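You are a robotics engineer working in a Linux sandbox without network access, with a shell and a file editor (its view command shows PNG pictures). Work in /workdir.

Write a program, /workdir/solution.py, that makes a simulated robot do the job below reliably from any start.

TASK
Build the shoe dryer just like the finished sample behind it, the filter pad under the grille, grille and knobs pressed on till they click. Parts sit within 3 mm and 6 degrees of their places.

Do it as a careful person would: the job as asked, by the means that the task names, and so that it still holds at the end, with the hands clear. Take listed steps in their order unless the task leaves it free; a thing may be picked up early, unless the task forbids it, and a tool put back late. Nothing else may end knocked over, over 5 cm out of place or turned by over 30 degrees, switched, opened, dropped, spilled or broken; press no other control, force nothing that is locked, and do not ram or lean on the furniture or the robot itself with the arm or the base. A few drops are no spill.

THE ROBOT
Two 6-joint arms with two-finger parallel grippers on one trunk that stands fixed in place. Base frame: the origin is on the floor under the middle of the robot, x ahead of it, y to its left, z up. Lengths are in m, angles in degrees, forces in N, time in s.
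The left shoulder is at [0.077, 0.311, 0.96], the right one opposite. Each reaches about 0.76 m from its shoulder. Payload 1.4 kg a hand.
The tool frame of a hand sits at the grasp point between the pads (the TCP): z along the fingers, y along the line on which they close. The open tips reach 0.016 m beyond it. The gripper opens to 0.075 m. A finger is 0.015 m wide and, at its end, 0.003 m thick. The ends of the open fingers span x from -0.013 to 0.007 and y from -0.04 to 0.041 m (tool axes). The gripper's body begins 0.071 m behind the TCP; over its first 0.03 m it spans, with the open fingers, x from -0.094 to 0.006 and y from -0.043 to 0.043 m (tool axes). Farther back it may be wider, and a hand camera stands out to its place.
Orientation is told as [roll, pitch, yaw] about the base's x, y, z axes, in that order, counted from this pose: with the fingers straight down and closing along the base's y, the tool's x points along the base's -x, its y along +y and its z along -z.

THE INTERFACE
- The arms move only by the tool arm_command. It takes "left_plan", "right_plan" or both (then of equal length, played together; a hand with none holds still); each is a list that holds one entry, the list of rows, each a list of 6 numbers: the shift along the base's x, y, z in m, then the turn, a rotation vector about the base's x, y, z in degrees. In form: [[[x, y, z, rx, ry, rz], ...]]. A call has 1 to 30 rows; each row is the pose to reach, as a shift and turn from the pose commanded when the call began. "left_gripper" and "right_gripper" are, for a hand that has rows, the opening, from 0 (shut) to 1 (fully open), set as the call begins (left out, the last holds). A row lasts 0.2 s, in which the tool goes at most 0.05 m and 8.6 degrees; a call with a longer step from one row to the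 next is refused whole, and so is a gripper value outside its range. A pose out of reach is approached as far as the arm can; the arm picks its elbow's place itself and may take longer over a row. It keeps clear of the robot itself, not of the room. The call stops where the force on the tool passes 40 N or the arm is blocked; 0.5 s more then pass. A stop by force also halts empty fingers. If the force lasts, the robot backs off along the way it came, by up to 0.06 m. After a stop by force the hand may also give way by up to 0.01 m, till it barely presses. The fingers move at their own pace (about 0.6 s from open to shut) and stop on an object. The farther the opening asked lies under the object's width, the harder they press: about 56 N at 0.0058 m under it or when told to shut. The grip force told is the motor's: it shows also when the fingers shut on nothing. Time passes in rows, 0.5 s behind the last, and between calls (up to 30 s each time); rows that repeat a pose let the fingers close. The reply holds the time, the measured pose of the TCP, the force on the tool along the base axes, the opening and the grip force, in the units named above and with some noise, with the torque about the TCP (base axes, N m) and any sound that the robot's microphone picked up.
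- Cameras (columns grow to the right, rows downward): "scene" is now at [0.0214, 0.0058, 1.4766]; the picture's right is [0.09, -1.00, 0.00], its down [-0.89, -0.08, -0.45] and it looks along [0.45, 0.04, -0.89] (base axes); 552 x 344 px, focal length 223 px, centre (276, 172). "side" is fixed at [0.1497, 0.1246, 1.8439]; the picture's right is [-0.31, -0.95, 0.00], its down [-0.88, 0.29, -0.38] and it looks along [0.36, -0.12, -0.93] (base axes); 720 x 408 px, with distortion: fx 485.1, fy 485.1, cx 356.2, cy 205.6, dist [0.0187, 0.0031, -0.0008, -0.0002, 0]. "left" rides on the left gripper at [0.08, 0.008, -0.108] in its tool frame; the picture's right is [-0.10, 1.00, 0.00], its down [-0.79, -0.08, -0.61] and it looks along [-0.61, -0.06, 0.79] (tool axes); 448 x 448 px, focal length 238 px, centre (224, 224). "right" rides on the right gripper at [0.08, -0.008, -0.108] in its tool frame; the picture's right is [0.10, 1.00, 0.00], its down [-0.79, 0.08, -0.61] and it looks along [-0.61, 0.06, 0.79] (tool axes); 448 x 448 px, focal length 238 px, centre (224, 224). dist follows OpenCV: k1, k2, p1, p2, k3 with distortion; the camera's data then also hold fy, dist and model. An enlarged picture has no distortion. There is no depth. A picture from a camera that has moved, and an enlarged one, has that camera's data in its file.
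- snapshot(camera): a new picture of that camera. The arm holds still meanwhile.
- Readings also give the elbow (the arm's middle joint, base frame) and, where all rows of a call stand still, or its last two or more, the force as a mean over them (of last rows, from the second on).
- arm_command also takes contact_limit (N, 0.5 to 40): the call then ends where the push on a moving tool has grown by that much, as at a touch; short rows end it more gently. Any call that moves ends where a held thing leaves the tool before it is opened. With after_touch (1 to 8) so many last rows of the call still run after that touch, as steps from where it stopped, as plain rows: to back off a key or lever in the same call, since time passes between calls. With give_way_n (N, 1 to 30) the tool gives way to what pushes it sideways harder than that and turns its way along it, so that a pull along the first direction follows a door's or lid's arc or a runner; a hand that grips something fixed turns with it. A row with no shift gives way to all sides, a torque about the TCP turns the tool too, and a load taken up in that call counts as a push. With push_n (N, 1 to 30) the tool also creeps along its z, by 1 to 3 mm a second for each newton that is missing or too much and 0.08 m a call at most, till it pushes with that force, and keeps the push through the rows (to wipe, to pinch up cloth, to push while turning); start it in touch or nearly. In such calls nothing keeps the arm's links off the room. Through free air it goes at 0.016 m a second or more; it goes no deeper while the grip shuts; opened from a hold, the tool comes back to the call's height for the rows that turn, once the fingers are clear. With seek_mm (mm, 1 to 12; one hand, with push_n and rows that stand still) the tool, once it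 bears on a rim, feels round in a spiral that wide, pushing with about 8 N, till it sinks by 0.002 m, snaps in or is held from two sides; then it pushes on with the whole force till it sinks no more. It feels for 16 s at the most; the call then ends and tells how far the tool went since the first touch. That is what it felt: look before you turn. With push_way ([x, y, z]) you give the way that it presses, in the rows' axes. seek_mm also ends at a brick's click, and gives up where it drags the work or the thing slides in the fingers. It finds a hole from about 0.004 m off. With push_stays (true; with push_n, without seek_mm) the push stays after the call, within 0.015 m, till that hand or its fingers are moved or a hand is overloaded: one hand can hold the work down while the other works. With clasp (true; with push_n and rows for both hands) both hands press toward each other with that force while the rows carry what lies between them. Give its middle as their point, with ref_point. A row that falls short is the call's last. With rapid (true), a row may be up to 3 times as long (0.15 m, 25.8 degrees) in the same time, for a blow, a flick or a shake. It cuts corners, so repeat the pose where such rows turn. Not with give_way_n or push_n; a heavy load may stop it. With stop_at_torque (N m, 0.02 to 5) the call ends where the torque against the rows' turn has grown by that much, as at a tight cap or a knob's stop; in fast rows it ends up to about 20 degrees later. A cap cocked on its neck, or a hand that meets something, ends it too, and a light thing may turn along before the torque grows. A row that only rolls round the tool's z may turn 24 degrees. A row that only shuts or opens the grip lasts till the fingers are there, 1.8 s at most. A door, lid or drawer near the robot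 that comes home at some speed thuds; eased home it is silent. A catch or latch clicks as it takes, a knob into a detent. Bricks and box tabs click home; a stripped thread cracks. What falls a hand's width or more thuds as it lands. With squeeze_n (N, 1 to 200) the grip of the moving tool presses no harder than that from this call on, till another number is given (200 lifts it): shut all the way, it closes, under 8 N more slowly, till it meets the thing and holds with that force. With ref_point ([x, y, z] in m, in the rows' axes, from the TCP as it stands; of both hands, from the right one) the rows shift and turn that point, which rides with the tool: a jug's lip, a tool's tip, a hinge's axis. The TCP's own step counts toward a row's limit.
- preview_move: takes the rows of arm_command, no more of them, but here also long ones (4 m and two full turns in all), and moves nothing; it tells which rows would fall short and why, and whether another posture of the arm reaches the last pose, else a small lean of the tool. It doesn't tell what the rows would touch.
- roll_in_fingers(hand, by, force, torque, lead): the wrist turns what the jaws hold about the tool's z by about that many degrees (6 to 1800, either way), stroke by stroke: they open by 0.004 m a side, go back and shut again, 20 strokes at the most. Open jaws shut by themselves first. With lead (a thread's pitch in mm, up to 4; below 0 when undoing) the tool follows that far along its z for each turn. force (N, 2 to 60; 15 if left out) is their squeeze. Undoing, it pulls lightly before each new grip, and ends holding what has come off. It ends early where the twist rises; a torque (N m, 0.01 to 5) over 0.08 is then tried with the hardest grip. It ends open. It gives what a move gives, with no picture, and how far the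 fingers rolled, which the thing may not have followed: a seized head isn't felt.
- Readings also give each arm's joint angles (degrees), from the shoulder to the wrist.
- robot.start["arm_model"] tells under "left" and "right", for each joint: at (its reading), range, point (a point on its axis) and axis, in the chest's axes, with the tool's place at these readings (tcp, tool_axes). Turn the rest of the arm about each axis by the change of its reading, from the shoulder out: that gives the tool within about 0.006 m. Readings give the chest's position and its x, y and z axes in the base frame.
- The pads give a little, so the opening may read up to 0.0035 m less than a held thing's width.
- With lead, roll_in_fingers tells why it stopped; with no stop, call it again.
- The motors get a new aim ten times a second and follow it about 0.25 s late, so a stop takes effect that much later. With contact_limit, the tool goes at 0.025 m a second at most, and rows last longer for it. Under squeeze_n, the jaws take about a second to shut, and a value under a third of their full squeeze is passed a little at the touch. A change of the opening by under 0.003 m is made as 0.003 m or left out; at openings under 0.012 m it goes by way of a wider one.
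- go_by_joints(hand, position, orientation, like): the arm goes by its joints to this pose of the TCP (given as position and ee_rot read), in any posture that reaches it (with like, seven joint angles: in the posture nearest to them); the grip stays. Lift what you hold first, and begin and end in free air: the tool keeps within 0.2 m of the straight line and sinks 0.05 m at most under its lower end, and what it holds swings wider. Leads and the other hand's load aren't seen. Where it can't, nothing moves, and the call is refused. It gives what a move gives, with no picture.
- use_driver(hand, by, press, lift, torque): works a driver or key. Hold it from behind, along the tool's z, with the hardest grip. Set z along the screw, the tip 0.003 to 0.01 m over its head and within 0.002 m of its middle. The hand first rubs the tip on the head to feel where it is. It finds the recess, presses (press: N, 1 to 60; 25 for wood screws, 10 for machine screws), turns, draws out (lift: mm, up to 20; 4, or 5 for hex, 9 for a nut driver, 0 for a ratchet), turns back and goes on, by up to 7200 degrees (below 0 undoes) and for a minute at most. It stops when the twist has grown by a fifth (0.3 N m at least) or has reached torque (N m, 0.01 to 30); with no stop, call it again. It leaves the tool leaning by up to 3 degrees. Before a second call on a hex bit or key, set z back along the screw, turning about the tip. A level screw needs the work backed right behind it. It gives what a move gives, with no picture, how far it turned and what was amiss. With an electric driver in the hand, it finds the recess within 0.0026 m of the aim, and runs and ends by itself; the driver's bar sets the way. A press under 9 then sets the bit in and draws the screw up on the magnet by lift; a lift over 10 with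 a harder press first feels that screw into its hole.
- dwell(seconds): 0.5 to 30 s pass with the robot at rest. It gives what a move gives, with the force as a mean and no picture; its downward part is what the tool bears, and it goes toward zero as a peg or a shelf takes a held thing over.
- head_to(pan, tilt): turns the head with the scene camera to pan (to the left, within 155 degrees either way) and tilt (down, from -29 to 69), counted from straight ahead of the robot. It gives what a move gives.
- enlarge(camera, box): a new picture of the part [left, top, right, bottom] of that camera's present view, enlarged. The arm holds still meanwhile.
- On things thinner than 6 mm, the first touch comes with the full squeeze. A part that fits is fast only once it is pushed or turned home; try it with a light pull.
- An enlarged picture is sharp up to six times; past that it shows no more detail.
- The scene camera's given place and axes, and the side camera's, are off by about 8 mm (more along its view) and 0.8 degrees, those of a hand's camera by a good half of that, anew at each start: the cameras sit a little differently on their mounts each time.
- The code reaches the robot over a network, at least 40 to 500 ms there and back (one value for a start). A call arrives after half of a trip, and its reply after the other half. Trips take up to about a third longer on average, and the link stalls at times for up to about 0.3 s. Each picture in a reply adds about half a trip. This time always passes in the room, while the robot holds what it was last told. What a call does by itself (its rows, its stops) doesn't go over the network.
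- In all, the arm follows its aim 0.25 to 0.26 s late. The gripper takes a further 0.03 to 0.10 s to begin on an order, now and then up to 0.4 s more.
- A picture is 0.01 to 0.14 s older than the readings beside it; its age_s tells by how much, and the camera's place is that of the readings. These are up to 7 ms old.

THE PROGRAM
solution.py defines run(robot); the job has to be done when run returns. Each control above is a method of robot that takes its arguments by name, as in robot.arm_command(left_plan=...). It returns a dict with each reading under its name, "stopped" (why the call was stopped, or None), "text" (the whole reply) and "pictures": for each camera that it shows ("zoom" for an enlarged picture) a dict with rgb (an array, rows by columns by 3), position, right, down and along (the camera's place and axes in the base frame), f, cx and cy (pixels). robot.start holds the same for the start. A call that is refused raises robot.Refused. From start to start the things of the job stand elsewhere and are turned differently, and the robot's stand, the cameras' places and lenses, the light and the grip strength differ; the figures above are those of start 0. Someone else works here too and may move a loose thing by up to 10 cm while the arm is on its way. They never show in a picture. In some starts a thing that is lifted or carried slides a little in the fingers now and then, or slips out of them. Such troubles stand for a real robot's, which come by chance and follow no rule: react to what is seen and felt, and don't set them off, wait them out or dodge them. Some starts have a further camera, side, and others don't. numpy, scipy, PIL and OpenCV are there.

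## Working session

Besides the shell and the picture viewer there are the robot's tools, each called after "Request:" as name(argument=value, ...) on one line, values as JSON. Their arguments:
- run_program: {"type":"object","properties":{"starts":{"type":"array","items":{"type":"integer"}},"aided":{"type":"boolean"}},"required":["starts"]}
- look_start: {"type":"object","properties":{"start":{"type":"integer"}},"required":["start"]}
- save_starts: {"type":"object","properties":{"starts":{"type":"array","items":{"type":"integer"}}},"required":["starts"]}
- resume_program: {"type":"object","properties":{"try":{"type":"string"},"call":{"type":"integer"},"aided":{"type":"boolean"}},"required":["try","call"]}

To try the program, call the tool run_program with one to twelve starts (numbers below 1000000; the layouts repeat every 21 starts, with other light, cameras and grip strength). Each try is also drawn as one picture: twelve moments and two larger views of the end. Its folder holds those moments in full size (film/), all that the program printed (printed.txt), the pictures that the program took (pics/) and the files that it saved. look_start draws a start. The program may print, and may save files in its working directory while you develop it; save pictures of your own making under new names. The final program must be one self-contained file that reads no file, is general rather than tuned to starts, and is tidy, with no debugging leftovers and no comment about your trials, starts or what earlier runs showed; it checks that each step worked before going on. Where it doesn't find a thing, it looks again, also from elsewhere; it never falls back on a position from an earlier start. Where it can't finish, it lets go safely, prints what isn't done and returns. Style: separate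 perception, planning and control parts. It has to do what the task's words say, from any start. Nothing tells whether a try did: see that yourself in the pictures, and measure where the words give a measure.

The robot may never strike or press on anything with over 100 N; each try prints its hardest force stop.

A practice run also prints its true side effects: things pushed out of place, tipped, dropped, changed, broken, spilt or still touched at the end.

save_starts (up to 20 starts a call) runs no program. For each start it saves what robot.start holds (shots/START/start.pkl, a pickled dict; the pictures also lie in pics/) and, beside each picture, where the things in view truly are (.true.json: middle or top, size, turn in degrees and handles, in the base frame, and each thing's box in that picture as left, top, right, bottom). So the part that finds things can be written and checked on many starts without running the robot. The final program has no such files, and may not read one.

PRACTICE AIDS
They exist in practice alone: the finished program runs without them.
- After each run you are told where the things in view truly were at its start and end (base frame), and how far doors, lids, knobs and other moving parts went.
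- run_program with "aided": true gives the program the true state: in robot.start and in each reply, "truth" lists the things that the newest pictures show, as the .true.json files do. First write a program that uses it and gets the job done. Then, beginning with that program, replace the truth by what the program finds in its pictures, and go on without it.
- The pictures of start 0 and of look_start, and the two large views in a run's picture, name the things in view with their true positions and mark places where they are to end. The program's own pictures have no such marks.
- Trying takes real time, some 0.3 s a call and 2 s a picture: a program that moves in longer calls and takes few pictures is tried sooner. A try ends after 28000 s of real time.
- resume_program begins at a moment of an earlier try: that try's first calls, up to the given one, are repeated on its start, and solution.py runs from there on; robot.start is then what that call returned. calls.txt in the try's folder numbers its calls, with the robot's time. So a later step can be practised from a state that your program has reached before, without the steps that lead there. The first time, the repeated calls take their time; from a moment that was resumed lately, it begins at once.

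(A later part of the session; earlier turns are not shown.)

View /workdir/v/a.png

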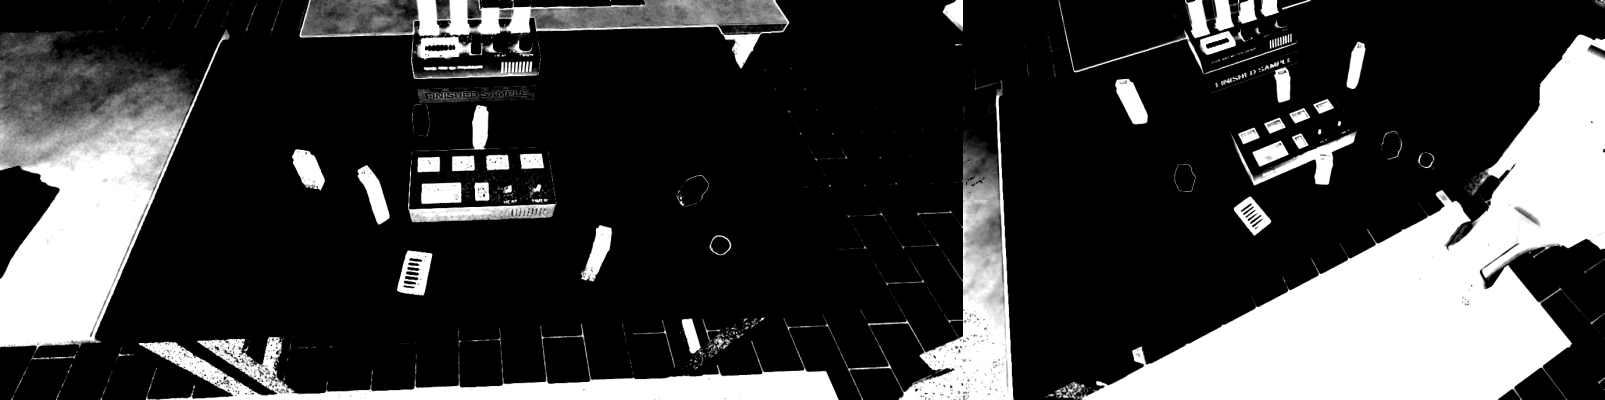

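```bash
cd /workdir && wc -l src/*.py dev/debug.py && ls runs | tail -30 && cat src/d_finding.py
```

```text
   144 src/a_geometry.py
   260 src/b_models.py
   199 src/b_robot.py
    94 src/b_scene.py
   220 src/c_edges.py
   339 src/d_finding.py
   308 src/e_eyes.py
   373 src/g_planning.py
   492 src/h_control.py
   153 dev/debug.py
  2582 total
019_start5
020_start1
020_start14
020_start3
021_start1008
021_start1010
021_start1013
021_start1014
021_start11
021_start14
021_start3
021_start7
022_start14
023_start14
024_start10
024_start17
024_start19
024_start2
024_start35
024_start4
024_start6
024_start8
024_start9
# ======================================================================================================
# Perception: finding things
# ======================================================================================================


def middle_of(shape, T):
    return T[:3, :3] @ shape.middle + T[:3, 3]


def edge_layers(view):
    """Eight maps of how clear an edge of each direction is, smeared so that a near miss still counts."""
    dx, dy = cv2.Sobel(view.image, -1, 1, 0) / 8, cv2.Sobel(view.image, -1, 0, 1) / 8
    xx, xy, yy = (dx * dx).sum(2), (dx * dy).sum(2), (dy * dy).sum(2)
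    size = np.sqrt(xx + yy) * 14 / np.sqrt(norm(view.image) + 60)
    clear, angle = size / (size + 10), 0.5 * np.arctan2(2 * xy, xx - yy)
    layers = [grown(clear * np.cos(angle - k * np.pi / 8) ** 8, 1) for k in range(8)]
    return [np.where(view.shown, cv2.GaussianBlur(layer, (0, 0), 0.9), 0.25) for layer in layers]


def scan(kind, poses, view, reach, others=(), level=True, best=3):
    """Slides each pose by up to `reach` across the view and returns the likeliest results.

    With `level` the poses keep their height, else their distance from the camera.
    """
    shape, eye = kind.shape, view.T[:3, 3]
    middles = np.array([middle_of(shape, T) for T in poses])
    middle = middles.mean(0)
    distance, pixel = norm(middle - eye), np.clip(shape.radius / 32, 0.7 * MM, 2 * MM)
    radius = shape.radius * distance / max(distance - shape.radius, distance / 2) + 6 * pixel
    radius += norm(np.cross(middles - middle, unit(middle - eye))).max()
    window = view.facing(middle, radius + reach, int(2 * (radius + reach) / pixel))
    span = int(reach / pixel) + 1
    colour = np.where(window.shown, likeness(window, kind.colour), 0.4)
    layers = np.pad(np.array(edge_layers(window) + [colour], np.float32), ((0, 0), (span, span), (span, span)), "edge")
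    slid = np.lib.stride_tricks.sliding_window_view(layers, (2 * span + 1,) * 2, axis=(1, 2))

    def mean(layer, pixels):
        x, y = np.clip(pixels.round().astype(int), 0, window.size - 1).T
        return slid[layer, y, x].mean(0) if len(x) else 0

    results = []
    for T, here in zip(poses, middles):
        seen = edge_points(shape, T, window, others, gap=4, most=150)
        if len(seen.points) < 8:
            continue
        rim, outward = seen.pixels[seen.outline], seen.normals[seen.outline]
        direction = np.round(np.arctan2(seen.normals[:, 1], seen.normals[:, 0]) * 8 / np.pi).astype(int) % 8
        score = mean(direction, seen.pixels) + 0.5 * mean(8, rim - 3 * outward) - 0.35 * mean(8, rim + 3 * outward)
        y, x = np.unravel_index(score.argmax(), score.shape)
        pixels = window.pixels(here[None]) + [x - span, y - span]
        there = window.on_level(pixels, here[2]) if level else eye + unit(window.rays(pixels)) * norm(here - eye)
        results.append((score.max(), shift(*there[0] - here) @ T))
    return [T for _, T in sorted(results, key=lambda result: -result[0])[:best]]


def bare_pixels(shape, T, view, others):
    """Masks of a shape's silhouette, and of what the other things leave visible of it."""
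    own = silhouette(view, [(shape, T)])
    nearer = [(s, X) for s, X in others if hidden(apply(inv(X) @ T, shape.skin), (inv(X) @ view.T)[:3, 3], s).any()]
    bare = own & view.shown & ~grown(silhouette(view, [thing for thing in nearer if thing[0] is not BASE]), 1)
    for _, X in (thing for thing in nearer if thing[0] is BASE):
        above = apply(inv(X) @ T, shape.points)
        if abs(above[:, :2].mean(0) / BASE.high[:2]).max() < 1:
            above[:, 2] = np.maximum(above[:, 2], -0.003)
            bare &= cv2.fillConvexPoly(np.zeros_like(own), cv2.convexHull(view.pixels(above, X).astype(np.int32)), 1)
        else:
            bare &= ~silhouette(view, [(BASE, X)])
    return own, bare


def window_on(shape, T, view):
    return view.facing(middle_of(shape, T), 1.25 * shape.radius + 5 * MM, 128)


def visible_share(shape, T, view, others):
    own, bare = bare_pixels(shape, T, window_on(shape, T, view), others)
    return bare.sum() / max(own.sum(), 1)


def colour_agreement(kind, T, view, others=()):
    """From 0 to 1: the part's colour should fill its silhouette and end at its outline."""
    window = window_on(kind.shape, T, view)
    own, bare = bare_pixels(kind.shape, T, window, others)
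    inside = (grown(own, -2) & bare) > 0
    around = (grown(own, 6) & ~grown(own, 2) & window.shown & ~grown(silhouette(window, others), 1)) > 0
    colour = likeness(window, kind.colour)
    if inside.sum() <= 0.12 * own.sum():
        return 0.0
    return float(colour[inside].mean() * (1 - (colour[around].mean() if around.any() else 0)))


@dataclass
class Finding:
    kind: Kind
    T: np.ndarray
    score: float = 0.0
    fit: Fit = None


def own_axes(T, sigma):
    """Covariance in the frame T of errors whose standard deviations are given along the outer frame's axes."""
    turn = np.kron(np.eye(2), T[:3, :3])
    return turn.T @ np.diag(sigma ** 2) @ turn


def reaches_for(view, T, slack):
    """How far to look for edges, round by round, when they may be off by the length `slack`."""
    pixels = slack * view.f / norm(T[:3, 3] - view.T[:3, 3])
    return [r for r in (20, 14, 9, 6) if r < pixels] + [4, 3, 2, 1.5]


def locate(kind, poses, view, reach, sigma, others=(), level=True, best=3):
    """The pose that the view bears out best, starting from rough poses; sigma is along the world's axes."""
    found = Finding(kind, poses[0])
    starts = scan(kind, poses, view, reach, others, level, best)
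    if kind is SHOE and level and len(poses) > 1:
        starts += [T @ SHOE_REVERSED for T in starts[:1]]
    for T in [*starts, poses[0]]:
        reaches = reaches_for(view, T, max(4 * MM, kind.shape.radius / 12))
        fit = fit_shape(kind.shape, T, own_axes(T, sigma), [view], others, kind.colour, reaches=reaches)
        score = (fit.quality + colour_agreement(kind, fit.T, view, others)) / 2
        if score > found.score:
            found = Finding(kind, fit.T, score, fit)
    return found


def resting_poses(kind, rest, pixel, level, view):
    """A part lying in one way on a level top, seen at a pixel, in all its directions."""
    height = level + middle_of(kind.shape, rest)[2]
    x, y, _ = view.on_level([pixel], height)[0]
    same = np.sum((rest @ kind.twins @ inv(rest))[:, 2, 2] > 0.99)
    return shift(x, y, level) @ rot(2, np.arange(0, 360 / same - 1, 15) * DEG) @ rest


def seeds(view, colour, free, scale, most):
    """The middles of the patches of a colour within the mask `free`, which the caller may shrink meanwhile."""
    taken = np.zeros_like(free)
    for _ in range(most):
        density = cv2.blur(likeness(view, colour) * (free & ~taken), (scale, scale))
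        _, peak, _, pixel = cv2.minMaxLoc(cv2.blur(density, (scale, scale)))
        if peak < 0.3:
            return
        cv2.circle(taken, pixel, int(1.3 * scale), 1, -1)
        yield pixel


def level_mask(view, T, w, d, z, x=0, y=0):
    """Mask of a level rectangle, given in mm in the frame T."""
    corners = apply(T, rect(w, d, z, x, y) * MM)
    outline = np.concatenate([np.linspace(a, b, 20) for a, b in zip(corners, np.roll(corners, 1, axis=0))])
    outline = outline[apply(inv(view.T), outline)[:, 2] > 0.03]
    mask = np.zeros_like(view.shown)
    if len(outline):
        cv2.fillConvexPoly(mask, cv2.convexHull(view.pixels(outline).astype(np.int32)), 1)
    return mask & view.shown


def pixel_scale(view, length, level):
    return max(int(length * view.f / norm(view.on_level([view.size / 2], level)[0] - view.T[:3, 3])), 2)


ON_A_TOP = spread([6, 6, 1], [0.5, 0.5, 10])
USUAL_HEIGHT = 0.78   # of the base's top on a work bench; the search starts there


def find_base(view, others):
    """The empty base: a white box with six dark openings, with its front toward the robot."""
    best = Finding(DRYER_BASE, None)
    free = level_mask(view, np.eye(4), 2000, 2000, USUAL_HEIGHT / MM) & ~silhouette(view, others)
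    for pixel in seeds(view, "white", free, pixel_scale(view, 0.07, USUAL_HEIGHT), 40):
        for level in USUAL_HEIGHT + np.array([0, -0.07, 0.07]):
            x, y, _ = view.on_level([pixel], level)[0]
            if np.hypot(x, y) < 0.95 and best.score < 0.7:
                poses = shift(x, y, level) @ rot(2, np.arctan2(y, x) + np.arange(-138, -40, 8) * DEG)
                finding = locate(DRYER_BASE, poses, view, 0.1, spread(40, [1.5, 1.5, 6]), others, best=2)
                best = max(best, finding, key=lambda f: f.score)
    return best


def find_sample(view, base, others):
    """The sample's base: a white box like the empty one, on a plinth behind it."""
    best = Finding(SAMPLE_BASE, None)
    free = level_mask(view, base, 900, 450, 50, y=350) & ~silhouette(view, [*others, (BASE, base)])
    for pixel in seeds(view, "white", free, pixel_scale(view, 0.04, base[2, 3]), 12):
        for level in base[2, 3] + np.arange(0.02, 0.11, 0.02) if best.score < 0.68 else ():
            poses = pose(base[:3, :3], view.on_level([pixel], level)[0]) @ rot(2, np.array([0, -5, 5]) * DEG)
            finding = locate(SAMPLE_BASE, poses, view, 0.12, spread(20, [0.3, 0.3, 4]), others, best=1)
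            best = max(best, finding, key=lambda f: f.score)
    return best


def read_sample(view, sample, others):
    """The seats that the sample shows filled, in the order to fill them: low and front before high and back."""

    def seat(kind, spot, height, under=None, turn=0):
        return Seat(kind, shift(*np.r_[spot, height] * MM) @ rot(2, turn * DEG), under)

    def likelihood(seats):
        return sum(locate(s.kind, [sample @ s.place], view, 2 * MM, spread(1.5, 0.5), [*others, (BASE, sample)]
                          + [(t.kind.shape, sample @ t.place) for t in seats if t is not s], best=1).score for s in seats)

    def columns(spot):
        for duct in DUCTS:
            below, height = seat(duct, spot, -SOCKET_DEPTH), duct.shape.high[2] / MM - SOCKET_DEPTH - SPIGOT
            for nozzle, turn in ((MITTEN, 0), (SHOE, 0), (SHOE, 180)):
                yield [below, seat(nozzle, spot, height, below, turn)]

    pad = seat(PAD, WELL, -SOCKET_DEPTH)
    knobs = max(([seat(kind, pin, 1) for kind, pin in zip(order, PINS)]
                 for order in itertools.permutations((HEAT_KNOB, TIMER_KNOB))), key=likelihood)
    uprights = [max(columns(spot), key=likelihood) for spot in DUCT_SOCKETS]
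    seats = [pad, seat(GRILLE, WELL, 0, pad), *knobs, seat(CEDAR, SLOT, -SOCKET_DEPTH)]
    for duct in (SHORT_DUCT, LONG_DUCT):
        seats += [column[k] for k in (0, 1) for column in uprights if column[0].kind is duct]
    return seats


def find_parts(view, wanted, free, base, known):
    """Finds parts of the wanted kinds where the mask `free` allows. `known` holds (shape, pose) pairs."""
    found, free = [], free.copy()
    table, on_base = base[2, 3] - BASE_HEIGHT * MM, silhouette(view, [(BASE, base)])
    for colour in COLOURS:
        kinds = [kind for kind in dict.fromkeys(wanted) if kind.colour == colour]
        needed, good = sum(kind in kinds for kind in wanted), 0
        for pixel in seeds(view, colour, free, pixel_scale(view, 0.014, table), 3 * needed + 10 if kinds else 0):
            others = known + [(f.kind.shape, f.T) for f in found]
            best = Finding(None, None)
            levels = (table, base[2, 3]) if on_base[pixel[::-1]] else (table,)
            for fallen, level in itertools.product((False, True), levels):
                for kind in kinds if best.score < 0.8 else ():
                    for rest in kind.rests[1:] if fallen else kind.rests[:1]:
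                        poses = resting_poses(kind, rest, pixel, level, view)
                        finding = locate(kind, poses, view, kind.shape.radius * 0.8 + 5 * MM, ON_A_TOP, others)
                        over_base = is_over(base, middle_of(kind.shape, finding.T))
                        finding.score -= 0.08 * fallen + 0.1 * over_base + (over_base == (level == table))
                        best = max(best, finding, key=lambda f: f.score)
            if best.score > 0.58:
                found.append(best)
                free &= ~grown(silhouette(view, [(best.kind.shape, best.T)]), 2)
                good += best.score > 0.75
            if good >= needed:
                break
    found.sort(key=lambda f: -f.score)
    return [f for k, f in enumerate(found) if sum(g.kind is f.kind for g in found[:k]) < wanted.count(f.kind)]


def largest_patch(view, colour, free):
    """The middle of the largest patch of a colour within the mask `free`; None if there are only specks."""
    mask = grown(grown((likeness(view, colour) > 0.4).astype(np.uint8) & free, -1), 3)
    _, _, stats, middles = cv2.connectedComponentsWithStats(mask)
    areas = stats[1:, cv2.CC_STAT_AREA]
    return middles[1 + areas.argmax()] if areas.max(initial=0) > 150 else None


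def right_way_up(kind, T, views, others):
    """T, or T turned over if the light and dark spots on the part's faces speak for that."""
    def brightness(view, spots, T):
        return np.log(lookup(view.image, view.pixels(spots * MM, T)[None]).sum(-1) + 15).mean()

    def evidence(view, T):
        return sum(brightness(view, light, T) - brightness(view, dark, T) + head_start
                   for side, light, dark, head_start in kind.faces
                   if side * unit((inv(T) @ view.T)[:3, 3] - kind.shape.middle)[2] > 0.3)

    findings = [(view, locate(kind, [T], view, 0.005, spread(2, 0.7), others, best=1)) for view in views]
    doubt = sum(f.score ** 2 * (evidence(view, f.T @ kind.flip) - evidence(view, f.T)) for view, f in findings)
    return T @ kind.flip if doubt > 0 else T


def identify(kind, point, above, near, base, others):
    """However a part lies near a point: what the view from above suggests is put to the test in the near view."""
    shape, table = kind.shape, base[2, 3] - BASE_HEIGHT * MM
    pixel, reach = above.pixels(point[None])[0], 0.8 * shape.radius + 5 * MM

    def tested(T, sigma, levels, handicap):
        ray = middle_of(shape, T) - above.T[:3, 3]
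        poses = [shift(*ray * (level - shape.lowest(T)) / ray[2]) @ T for level in levels]
        T = locate(kind, poses, near, 0.008, sigma, others, level=len(levels) == 1, best=1).T
        T = fit_shape(shape, T, own_axes(T, sigma), [near, above], others, kind.colour, reaches=(6, 4, 3)).T
        findings = [locate(kind, [T], view, 0.003, spread(1.5, 0.7), others, best=1) for view in (near, above)]
        low, high = sorted(finding.score for finding in findings)
        return Finding(kind, findings[0].T, 0.4 * low + 0.6 * high - handicap)

    found = []
    for level, rest in itertools.product((table, base[2, 3]), kind.rests):
        poses = resting_poses(kind, rest, pixel, level, above)
        if level == table or is_over(base, middle_of(shape, poses[0]), 0.02):
            T = locate(kind, poses, above, reach, ON_A_TOP, others).T
            found.append(tested(T, ON_A_TOP, [level], 0.03 * (rest is not kind.rests[0])))
    if max(finding.score for finding in found) < 0.82:
        poses = np.concatenate([resting_poses(kind, lean, pixel, table + 0.02, above) for lean in kind.leans])
        for T in scan(kind, poses, above, reach, others, best=14):
            T = locate(kind, [T], above, 0.003, spread([12, 12, 20], 7), others, best=1).T
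            found.append(tested(T, spread(5, 7), table + np.arange(0, 0.075, 0.007), 0.06))
    best = max(found, key=lambda finding: finding.score)
    return Finding(kind, right_way_up(kind, best.T, [near, above], others), best.score)


def best_fit(kind, guesses, covariance, views, others, slack):
    """The best of the fits from each guess, as seen in the first view."""
    best = Finding(kind, guesses[0])
    for T in guesses:
        fit = fit_shape(kind.shape, T, covariance, views, others, kind.colour, reaches=reaches_for(views[0], T, slack))
        score = 0.7 * fit.quality + 0.3 * colour_agreement(kind, fit.T, views[0], others)
        best = max(best, Finding(kind, fit.T, score, fit), key=lambda f: f.score)
    return best


def find_held(kind, tool, hold, views, others, turns=(0,)):
    """A part in the fingers. It may have slid between them, or turned upright by one of `turns` (degrees)."""
    def doubt(slide, swing):
        lever = adjoint(inv(hold) @ shift(z=PINCH))
        return lever @ np.diag(spread([slide, 1, slide], [0.8, swing, 0.8 + 5 * (len(turns) > 1)]) ** 2) @ lever.T

    T = tool @ hold
    best = best_fit(kind, [T], doubt(2, 2), views, others, 0.003)
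    if best.score < 0.75 or len(turns) > 1:
        pinch = tool @ shift(z=PINCH)
        swung = [moved(pinch, np.r_[0, 0, 0, 0, 0, turn * DEG]) @ rot(1, swing * DEG) @ inv(pinch) @ T
                 for turn in turns for swing in range(-28, 29, 7)]
        starts = scan(kind, swung, views[0], 0.014, others, level=False)
        wide = best_fit(kind, starts, doubt(5, 6) + np.diag(spread(0, 3 * (len(turns) > 1)) ** 2), views, others, 0.004) if starts else best
        farther = norm(apply(wide.T, kind.shape.corners) - apply(best.T, kind.shape.corners)).mean()
        best = wide if wide.score > best.score + 0.06 + min(farther / 0.13, 0.12) else best
    return best if best.score > 0.45 else None


def find_standing(kind, T, views, others):
    """A part that should be seated at T, but may have stuck on the way or tilted."""
    best = best_fit(kind, [T], spread(1.2, 1.5), views, others, 0.003)
    if best.score < 0.75:
        tilts = [np.eye(4)] + [rot(axis, angle * DEG) for axis in (0, 1) for angle in (-20, -10, 10, 20)]
        guesses = [shift(z=share * kind.entry) @ T @ tilt for share in (0.3, 0.65, 1) for tilt in tilts]
        starts = scan(kind, guesses, views[0], 0.008, others)
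        wide = best_fit(kind, starts or [T], spread(3, 5), views, others, 0.004)
        best = wide if wide.score > best.score + 0.1 else best
    return best if best.score > 0.45 else None
```

```bash
cd /workdir && cat src/e_eyes.py
```

```text
# ======================================================================================================
# Perception: the cameras and what they tell about the scene
# ======================================================================================================


class Link:
    """The robot and its latest readings."""

    def __init__(self, robot):
        self.robot, self.reply = robot, robot.start

    def call(self, control, **arguments):
        self.reply = {**self.reply, **getattr(self.robot, control)(**arguments)}
        return self.reply

    def tool(self, hand):
        turn = Rotation.from_euler("xyz", self.reply[hand + "_ee_rot"], degrees=True).as_matrix()
        return pose(turn, self.reply[hand + "_position"]) @ TOOL_DOWN

    def joints(self, hand):
        return solve(SIDES[hand], self.tool(hand))

    def opening(self, hand):
        return self.reply[hand + "_grip_width"]


class Camera:
    """Gives views that are balanced on the white base. `correct` turns a told camera pose into the believed one."""

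    def __init__(self, link, name, told, correct, colours=COLOURS):
        picture = link.robot.start["pictures"][name]
        self.link, self.name, self.told, self.correct, self.colours = link, name, told, correct, colours
        self.f, self.centre = picture["f"], np.array([picture["cx"], picture["cy"]])
        self.size, self.gains = np.array(picture["rgb"].shape[1::-1]), np.ones(3, np.float32)

    def view(self, picture):
        rgb = np.clip(picture["rgb"] * self.gains, 0, 255).astype(np.uint8)
        centre = (picture["cx"] - 0.5, picture["cy"] - 0.5)
        return View(rgb, picture["f"], centre, self.correct(camera_pose(picture)), self.colours)

    def whole(self):
        return self.view(self.link.call("snapshot", camera=self.name)["pictures"][self.name])

    def part(self, corner, span):
        corner = np.clip(corner, 0, self.size - span)
        box = [float(v) for v in np.r_[corner, np.minimum(corner + span, self.size)]]
        return self.view(self.link.call("enlarge", camera=self.name, box=box)["pictures"]["zoom"])

    def bounds(self, points):
        pixels = project(self.correct(self.told()), self.f, self.centre, points).clip(0, self.size)
        return (pixels.min(0) + pixels.max(0)) / 2, np.ptp(pixels, axis=0)

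    def close(self, shape, T, margin):
        return self.around(apply(T, shape.skin), margin)

    def around(self, points, margin):
        """An enlarged view of the points and a margin round them."""
        middle, extent = self.bounds((points[:, None] + margin * np.vstack([np.eye(3), -np.eye(3)])).reshape(-1, 3))
        span = max((extent / self.size).max(), 1 / 6) * self.size
        return self.whole() if span[0] > 0.9 * self.size[0] else self.part(middle - span / 2, span)

    def mosaic(self, points, zoom=3):
        """Enlarged views that cover the points, joined into one."""
        middle, extent = self.bounds(points)
        span = self.size / zoom
        counts = np.clip(np.ceil(extent / span - 0.05), 1, zoom).astype(int)
        first = np.round(np.clip(middle - counts * span / 2, 0, self.size - counts * span) * zoom) / zoom
        rows = [[self.part(first + span * [i, j], span) for i in range(counts[0])] for j in range(counts[1])]
        rgb = np.vstack([np.hstack([tile.rgb for tile in row]) for row in rows])
        return View(rgb, rows[0][0].f, rows[0][0].centre, rows[0][0].T)

    def balance(self, view, base, others):
        top = view.image[(level_mask(view, base, 240, 114, 0) & ~grown(silhouette(view, others), 3)) > 0]
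        top = top[(top.max(1) < 247) & (top.min(1) > 110)]
        if len(top) > 500:
            white = np.median(top, axis=0) / self.gains
            self.gains = (white.mean() / white).astype(np.float32)


class Eyes:
    """Keeps the scene up to date. The head camera's first view of the base fixes the world's frame."""

    def __init__(self, link):
        self.link, self.scene, self.first_view = link, None, None
        self.head_pose, self.head_error = camera_pose(link.robot.start["pictures"]["scene"]), np.eye(4)
        self.head = Camera(link, "scene", lambda: self.head_pose, lambda told: told @ self.head_error)
        self.models, self.cameras = {}, {}
        for hand in SIDES:
            self.add_arm(hand)

    def add_arm(self, hand):
        link = self.link
        lens = inv(link.tool(hand)) @ camera_pose(link.robot.start["pictures"][hand])
        model = self.models[hand] = ArmModel(SIDES[hand], lens, link.reply["head pan, tilt"][0] * DEG)
        self.cameras[hand] = Camera(link, hand, lambda: link.tool(hand) @ lens,
                                    lambda told: model.camera(solve(model.side, told @ inv(lens))), HAND_COLOURS)

    def arm_things(self, hand):
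        model, q = self.models[hand], self.link.joints(hand)
        return model.things(q, self.link.opening(hand)) + [(CAMERA_ARM, model.tool(q))]

    def robot_things(self):
        return [(TRUNK, np.eye(4))] + [thing for hand in SIDES for thing in self.arm_things(hand)]

    def own_fingers(self, hand, view):
        return hand_things(view.T @ inv(self.models[hand].mount), self.link.opening(hand))

    def aim_head(self, pan, tilt):
        self.link.call("head_to", pan=float(pan), tilt=float(np.clip(tilt, -29, 69)))
        self.head_pose = self.head.whole().T @ inv(self.head_error)

    def discover(self):
        """Finds the base and reads the sample. Tells whether both were seen."""
        view = self.head.whole()
        view = View(cv2.resize(view.rgb, None, fx=2, fy=2, interpolation=cv2.INTER_CUBIC), 2 * view.f, 2 * view.centre + 0.5, view.T)
        rough = find_base(view, self.robot_things())
        if rough.score < 0.55:
            return False
        x, y, z = (rough.T @ shift(y=0.04))[:3, 3] - view.T[:3, 3]
        self.aim_head(np.arctan2(y, x) / DEG, np.arctan2(-z, np.hypot(x, y)) / DEG)
        others = self.robot_things()
        view = self.head.close(BASE, rough.T, 0.03)
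        base = locate(DRYER_BASE, [rough.T], view, 0.03, spread(20, [1, 1, 3]), others)
        if base.score < 0.55:
            return False
        self.head.balance(view, base.T, others)
        level = moved(base.T, np.r_[0, 0, 0, turn_between(base.T[:3, 2], UP)])
        self.head_error = inv(self.head_pose) @ level @ inv(base.T) @ view.T
        sample = find_sample(self.head.mosaic(apply(level, cuboid(0.5, 0.25, 0, 0.1, y=0.3))), level, others)
        if sample.score < 0.5:
            return False
        seats = read_sample(self.head.close(FINISHED, sample.T, 0.005), sample.T, others)
        things = [(PLINTH, sample.T), (BASE, sample.T)] + [(seat.kind.shape, sample.T @ seat.place) for seat in seats]
        self.scene = Scene(level, things, seats)
        for model in self.models.values():
            model.face(np.arctan2(level[1, 1], level[0, 1]))
        return True

    def survey(self):
        """Checks the base and all known parts with the head camera, and looks for the parts that are missing."""
        scene, robot = self.scene, self.robot_things()
        view = self.head.mosaic(apply(scene.base, np.vstack([WORK_AREA, cuboid(0.8, 0.36, -0.05, 0.09)])))
        self.follow_base(view, robot)
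        for part in list(scene.parts):
            others = robot + scene.things([part])
            if visible_share(part.kind.shape, part.T, view, others) < 0.4:
                continue
            if part in scene.loose:
                finding = locate(part.kind, [part.T], view, 0.005, ON_A_TOP, others, best=1)
                if finding.score > 0.55:
                    part.T = finding.T if norm(difference(part.T, finding.T)[:3]) > 0.002 else part.T
                else:
                    scene.remove(part)
            elif colour_agreement(part.kind, part.T, view, others) < 0.1:
                scene.remove(part)
        self.find_seated(view, robot)
        self.search(view, robot)
        self.search_changes(view, robot)
        self.first_view = self.first_view or view

    def find_seated(self, view, robot):
        """Takes note of parts that turn out to be in their seats after a failed move."""
        scene = self.scene
        for seat in (seat for seat in scene.seats if scene.failed(seat.kind) and not seat.kind.clicks):
            kind, goal = seat.kind, scene.base @ seat.place
            near = [part for part in scene.loose if part.kind is kind and norm(part.T[:3, 3] - goal[:3, 3]) < 0.012]
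            others = robot + scene.things(near)
            if seat.ready and (near or kind in scene.missing()) and colour_agreement(kind, goal, view, others) > 0.4:
                finding = find_standing(kind, goal, [self.head.close(kind.shape, goal, 0.02)], others)
                if finding and finding.score > 0.65 and is_seated(kind, finding.T, goal):
                    seat.part = Part(kind, goal)
                    scene.parts = [part for part in scene.parts if part not in near] + [seat.part]

    def follow_base(self, view, robot):
        scene = self.scene
        others = robot + scene.things()[1:]
        base = locate(DRYER_BASE, [scene.base], view, 0.01, spread([5, 5, 0.1], [0.05, 0.05, 3]), others, best=1)
        if base.fit is None or base.fit.quality < 0.5:
            turned = scene.base @ rot(2, np.arange(-30, 31, 5) * DEG)
            wide = locate(DRYER_BASE, turned, view, 0.12, spread([9, 9, 0.1], [0.05, 0.05, 5]), robot)
            base = wide if wide.score > max(base.score + 0.1, 0.55) else Finding(DRYER_BASE, scene.base)
        if norm(apply(base.T, BASE.points) - apply(scene.base, BASE.points)).max() > 0.002:
            for seat in scene.seats:
                if seat.part:
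                    seat.part.T = base.T @ inv(scene.base) @ seat.part.T
            scene.base = base.T

    def unexplained(self, view, robot):
        """Mask of where the view shows the work area and nothing that is known to stand there."""
        scene = self.scene
        covered = silhouette(view, robot + scene.things()[1:] + scene.phantoms)
        area = level_mask(view, scene.base, *np.ptp(WORK_AREA, axis=0)[:2] / MM + [60, 100], -BASE_HEIGHT, y=45)
        return area & ~grown(covered, 2)

    def search(self, view, robot):
        scene = self.scene
        for found in find_parts(view, scene.missing(), self.unexplained(view, robot), scene.base, robot + scene.things()):
            as_laid_out = self.first_view is None and found.kind.is_upright(found.T)
            scene.parts.append(Part(found.kind, found.T, doubtful=not as_laid_out))

    def search_changes(self, view, robot):
        """Suspects a missing part where its colour has turned up since the first survey."""
        scene, first = self.scene, self.first_view
        for kind in scene.missing() if first else ():
            onto = np.c_[np.eye(2), view.centre - first.centre]
            before = cv2.warpAffine(first.image, onto, view.size, dst=view.image.copy(), borderMode=cv2.BORDER_TRANSPARENT)
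            pixel = largest_patch(view, kind.colour, self.unexplained(view, robot) & (norm(view.image - before) > 35))
            if pixel is not None:
                x, y, _ = view.on_level([pixel], scene.level + 0.02)[0]
                scene.parts.append(Part(kind, shift(x, y, scene.level) @ kind.rests[0], doubtful=True))

    def surroundings(self, camera, point, kind):
        """An enlarged view of all that may belong to a part near a point."""
        return camera.around(point[None], 1.5 * kind.shape.radius + 0.02)

    def examine(self, hand, part, above):
        """Settles how a doubtful part lies, from the head's view `above` and the hand's present one."""
        scene, point = self.scene, middle_of(part.kind.shape, part.T)
        near = self.surroundings(self.cameras[hand], point, part.kind)
        finding = identify(part.kind, point, above, near, scene.base, scene.things([part]))
        if finding.score > 0.5:
            part.T, part.doubtful = finding.T, False
        else:
            scene.dismiss(part)

    def search_by_hand(self, hand):
        view = self.cameras[hand].whole()
        self.search(view, self.own_fingers(hand, view))

    def calibrate(self, hand):
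        """Learns about an arm's errors from one view of the base, if the base is seen well. Returns the view."""
        model, scene, camera = self.models[hand], self.scene, self.cameras[hand]
        view = camera.whole()
        others = self.own_fingers(hand, view) + scene.things()[1:]
        unsure = np.sqrt(np.diag(model.doubt(model.joints_at(view.T), scene.base)))
        guesses = scene.base @ rot(2, np.array([0, -0.7, 0.7, -1.5, 1.5, -2.5, 2.5]) * unsure[5])
        base = locate(DRYER_BASE, guesses, view, min(3 * norm(unsure[:3]), 0.08), 2 * unsure.reshape(2, 3).max(1).repeat(3), others, level=False)
        if base.fit and base.fit.quality > 0.7 and base.fit.count > 60:
            model.learn(model.joints_at(view.T), scene.base, inv(view.T) @ base.T, base.fit.information)
            camera.balance(view, base.T, others)
        return view

    def find_fingertips(self, hand, views):
        """Learns where the fingers are from views in which they stand before different backgrounds."""
        model, tips = self.models[hand], fingertips(self.link.opening(hand))
        views = [View(view.rgb, view.f, view.centre, model.mount) for view in views]
        fit = fit_shape(tips, np.eye(4), spread(4, 0.3), views, reaches=(9, 6, 4, 3, 2, 1.5))
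        if fit.quality > 0.4:
            model.learn_tcp((inv(model.mount) @ fit.T)[:3, 3])

    def part_on_table(self, hand, part, reach):
        """Where a part stands, as that arm has to take it; None if it isn't seen there."""
        kind = part.kind
        view = self.cameras[hand].close(kind.shape, part.T, reach + 0.008)
        others = self.own_fingers(hand, view) + self.scene.things([part])
        turns = (0, -12, 12) if reach > 0.01 else (0,)
        guesses = [moved(part.T, np.r_[0, 0, 0, 0, 0, turn * DEG]) for turn in turns]
        sigma = spread([2.5, 2.5, 1.2], [0.6, 0.6, 4]) if kind.is_upright(part.T) else spread([2.5, 2.5, 1.5], [2, 2, 4])
        finding = locate(kind, guesses[:1] if kind.turns > 2 else guesses, view, reach, sigma, others, best=1)
        return finding.T if finding.score > 0.55 else None

    def hold_of(self, hand, kind, hold, turns=(0,)):
        """A held part's pose in the tool's frame, given what it's believed to be; None if it isn't seen."""
        model = self.models[hand]
        tool = model.tool(self.link.joints(hand))
        view = self.cameras[hand].close(kind.shape, tool @ hold, 0.018)
        tool = view.T @ inv(model.mount)
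        finding = find_held(kind, tool, hold, [view], self.own_fingers(hand, view), turns)
        return inv(tool) @ finding.T if finding else None

    def at_seat(self, hand, seat, hold=None, part=None, learn=False):
        """Measures a part near its seat with the hand's and the head's camera.

        It is either held (`hold`) or stands free (`part`). Returns its pose, the pose that it is to have and its
        hold, or None if it isn't seen.
        """
        model, scene, camera = self.models[hand], self.scene, self.cameras[hand]
        kind, goal, held = seat.kind, scene.base @ seat.place, part is None
        whole = camera.whole()
        q = model.joints_at(whole.T)
        T = model.tool(q) @ hold if held else part.T
        near, above = camera.close(kind.shape, T, 0.016), self.head.close(kind.shape, T, 0.04)
        things = scene.things([part])[1:]

        others = self.own_fingers(hand, whole) + things + [(kind.shape, T)]
        base = fit_shape(BASE, scene.base, 2 * model.doubt(q, scene.base), [whole, near], others, reaches=(7, 5, 4, 3, 2, 1.5))
        if base.quality > 0.5:
            if learn:
                model.learn(q, scene.base, inv(whole.T) @ base.T, base.information)
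            near.T = scene.base @ inv(base.T) @ near.T
        tool = near.T @ inv(model.mount)
        T = tool @ hold if held else T
        arm = self.own_fingers(hand, near) + self.arm_things(hand)[3:-1]
        base = fit_shape(BASE, scene.base, spread(0.5, 0.05), [above], arm + things + [(kind.shape, T)], reaches=(3, 2, 1.5))
        if base.quality > 0.5:
            above.T = scene.base @ inv(base.T) @ above.T

        views, others = [near, above], arm + things + [(BASE, scene.base)]
        if seat.under and seat.under.kind in DUCTS:
            duct = seat.under.part
            rest = [thing for thing in others if thing[1] is not duct.T] + [(kind.shape, T)]
            fit = fit_shape(duct.kind.shape, scene.base @ seat.under.place, spread([0.5, 0.5, 0.3], 0.7), views, rest,
                            duct.kind.colour, reaches=reaches_for(near, T, 0.002))
            goal = fit.T @ inv(seat.under.place) @ seat.place if fit.quality > 0.4 else goal
        finding = find_held(kind, tool, hold, views, others) if held else find_standing(kind, T, views, others)
        return (finding.T, most_like(finding.T, goal @ kind.twins), inv(tool) @ finding.T) if finding else None
```

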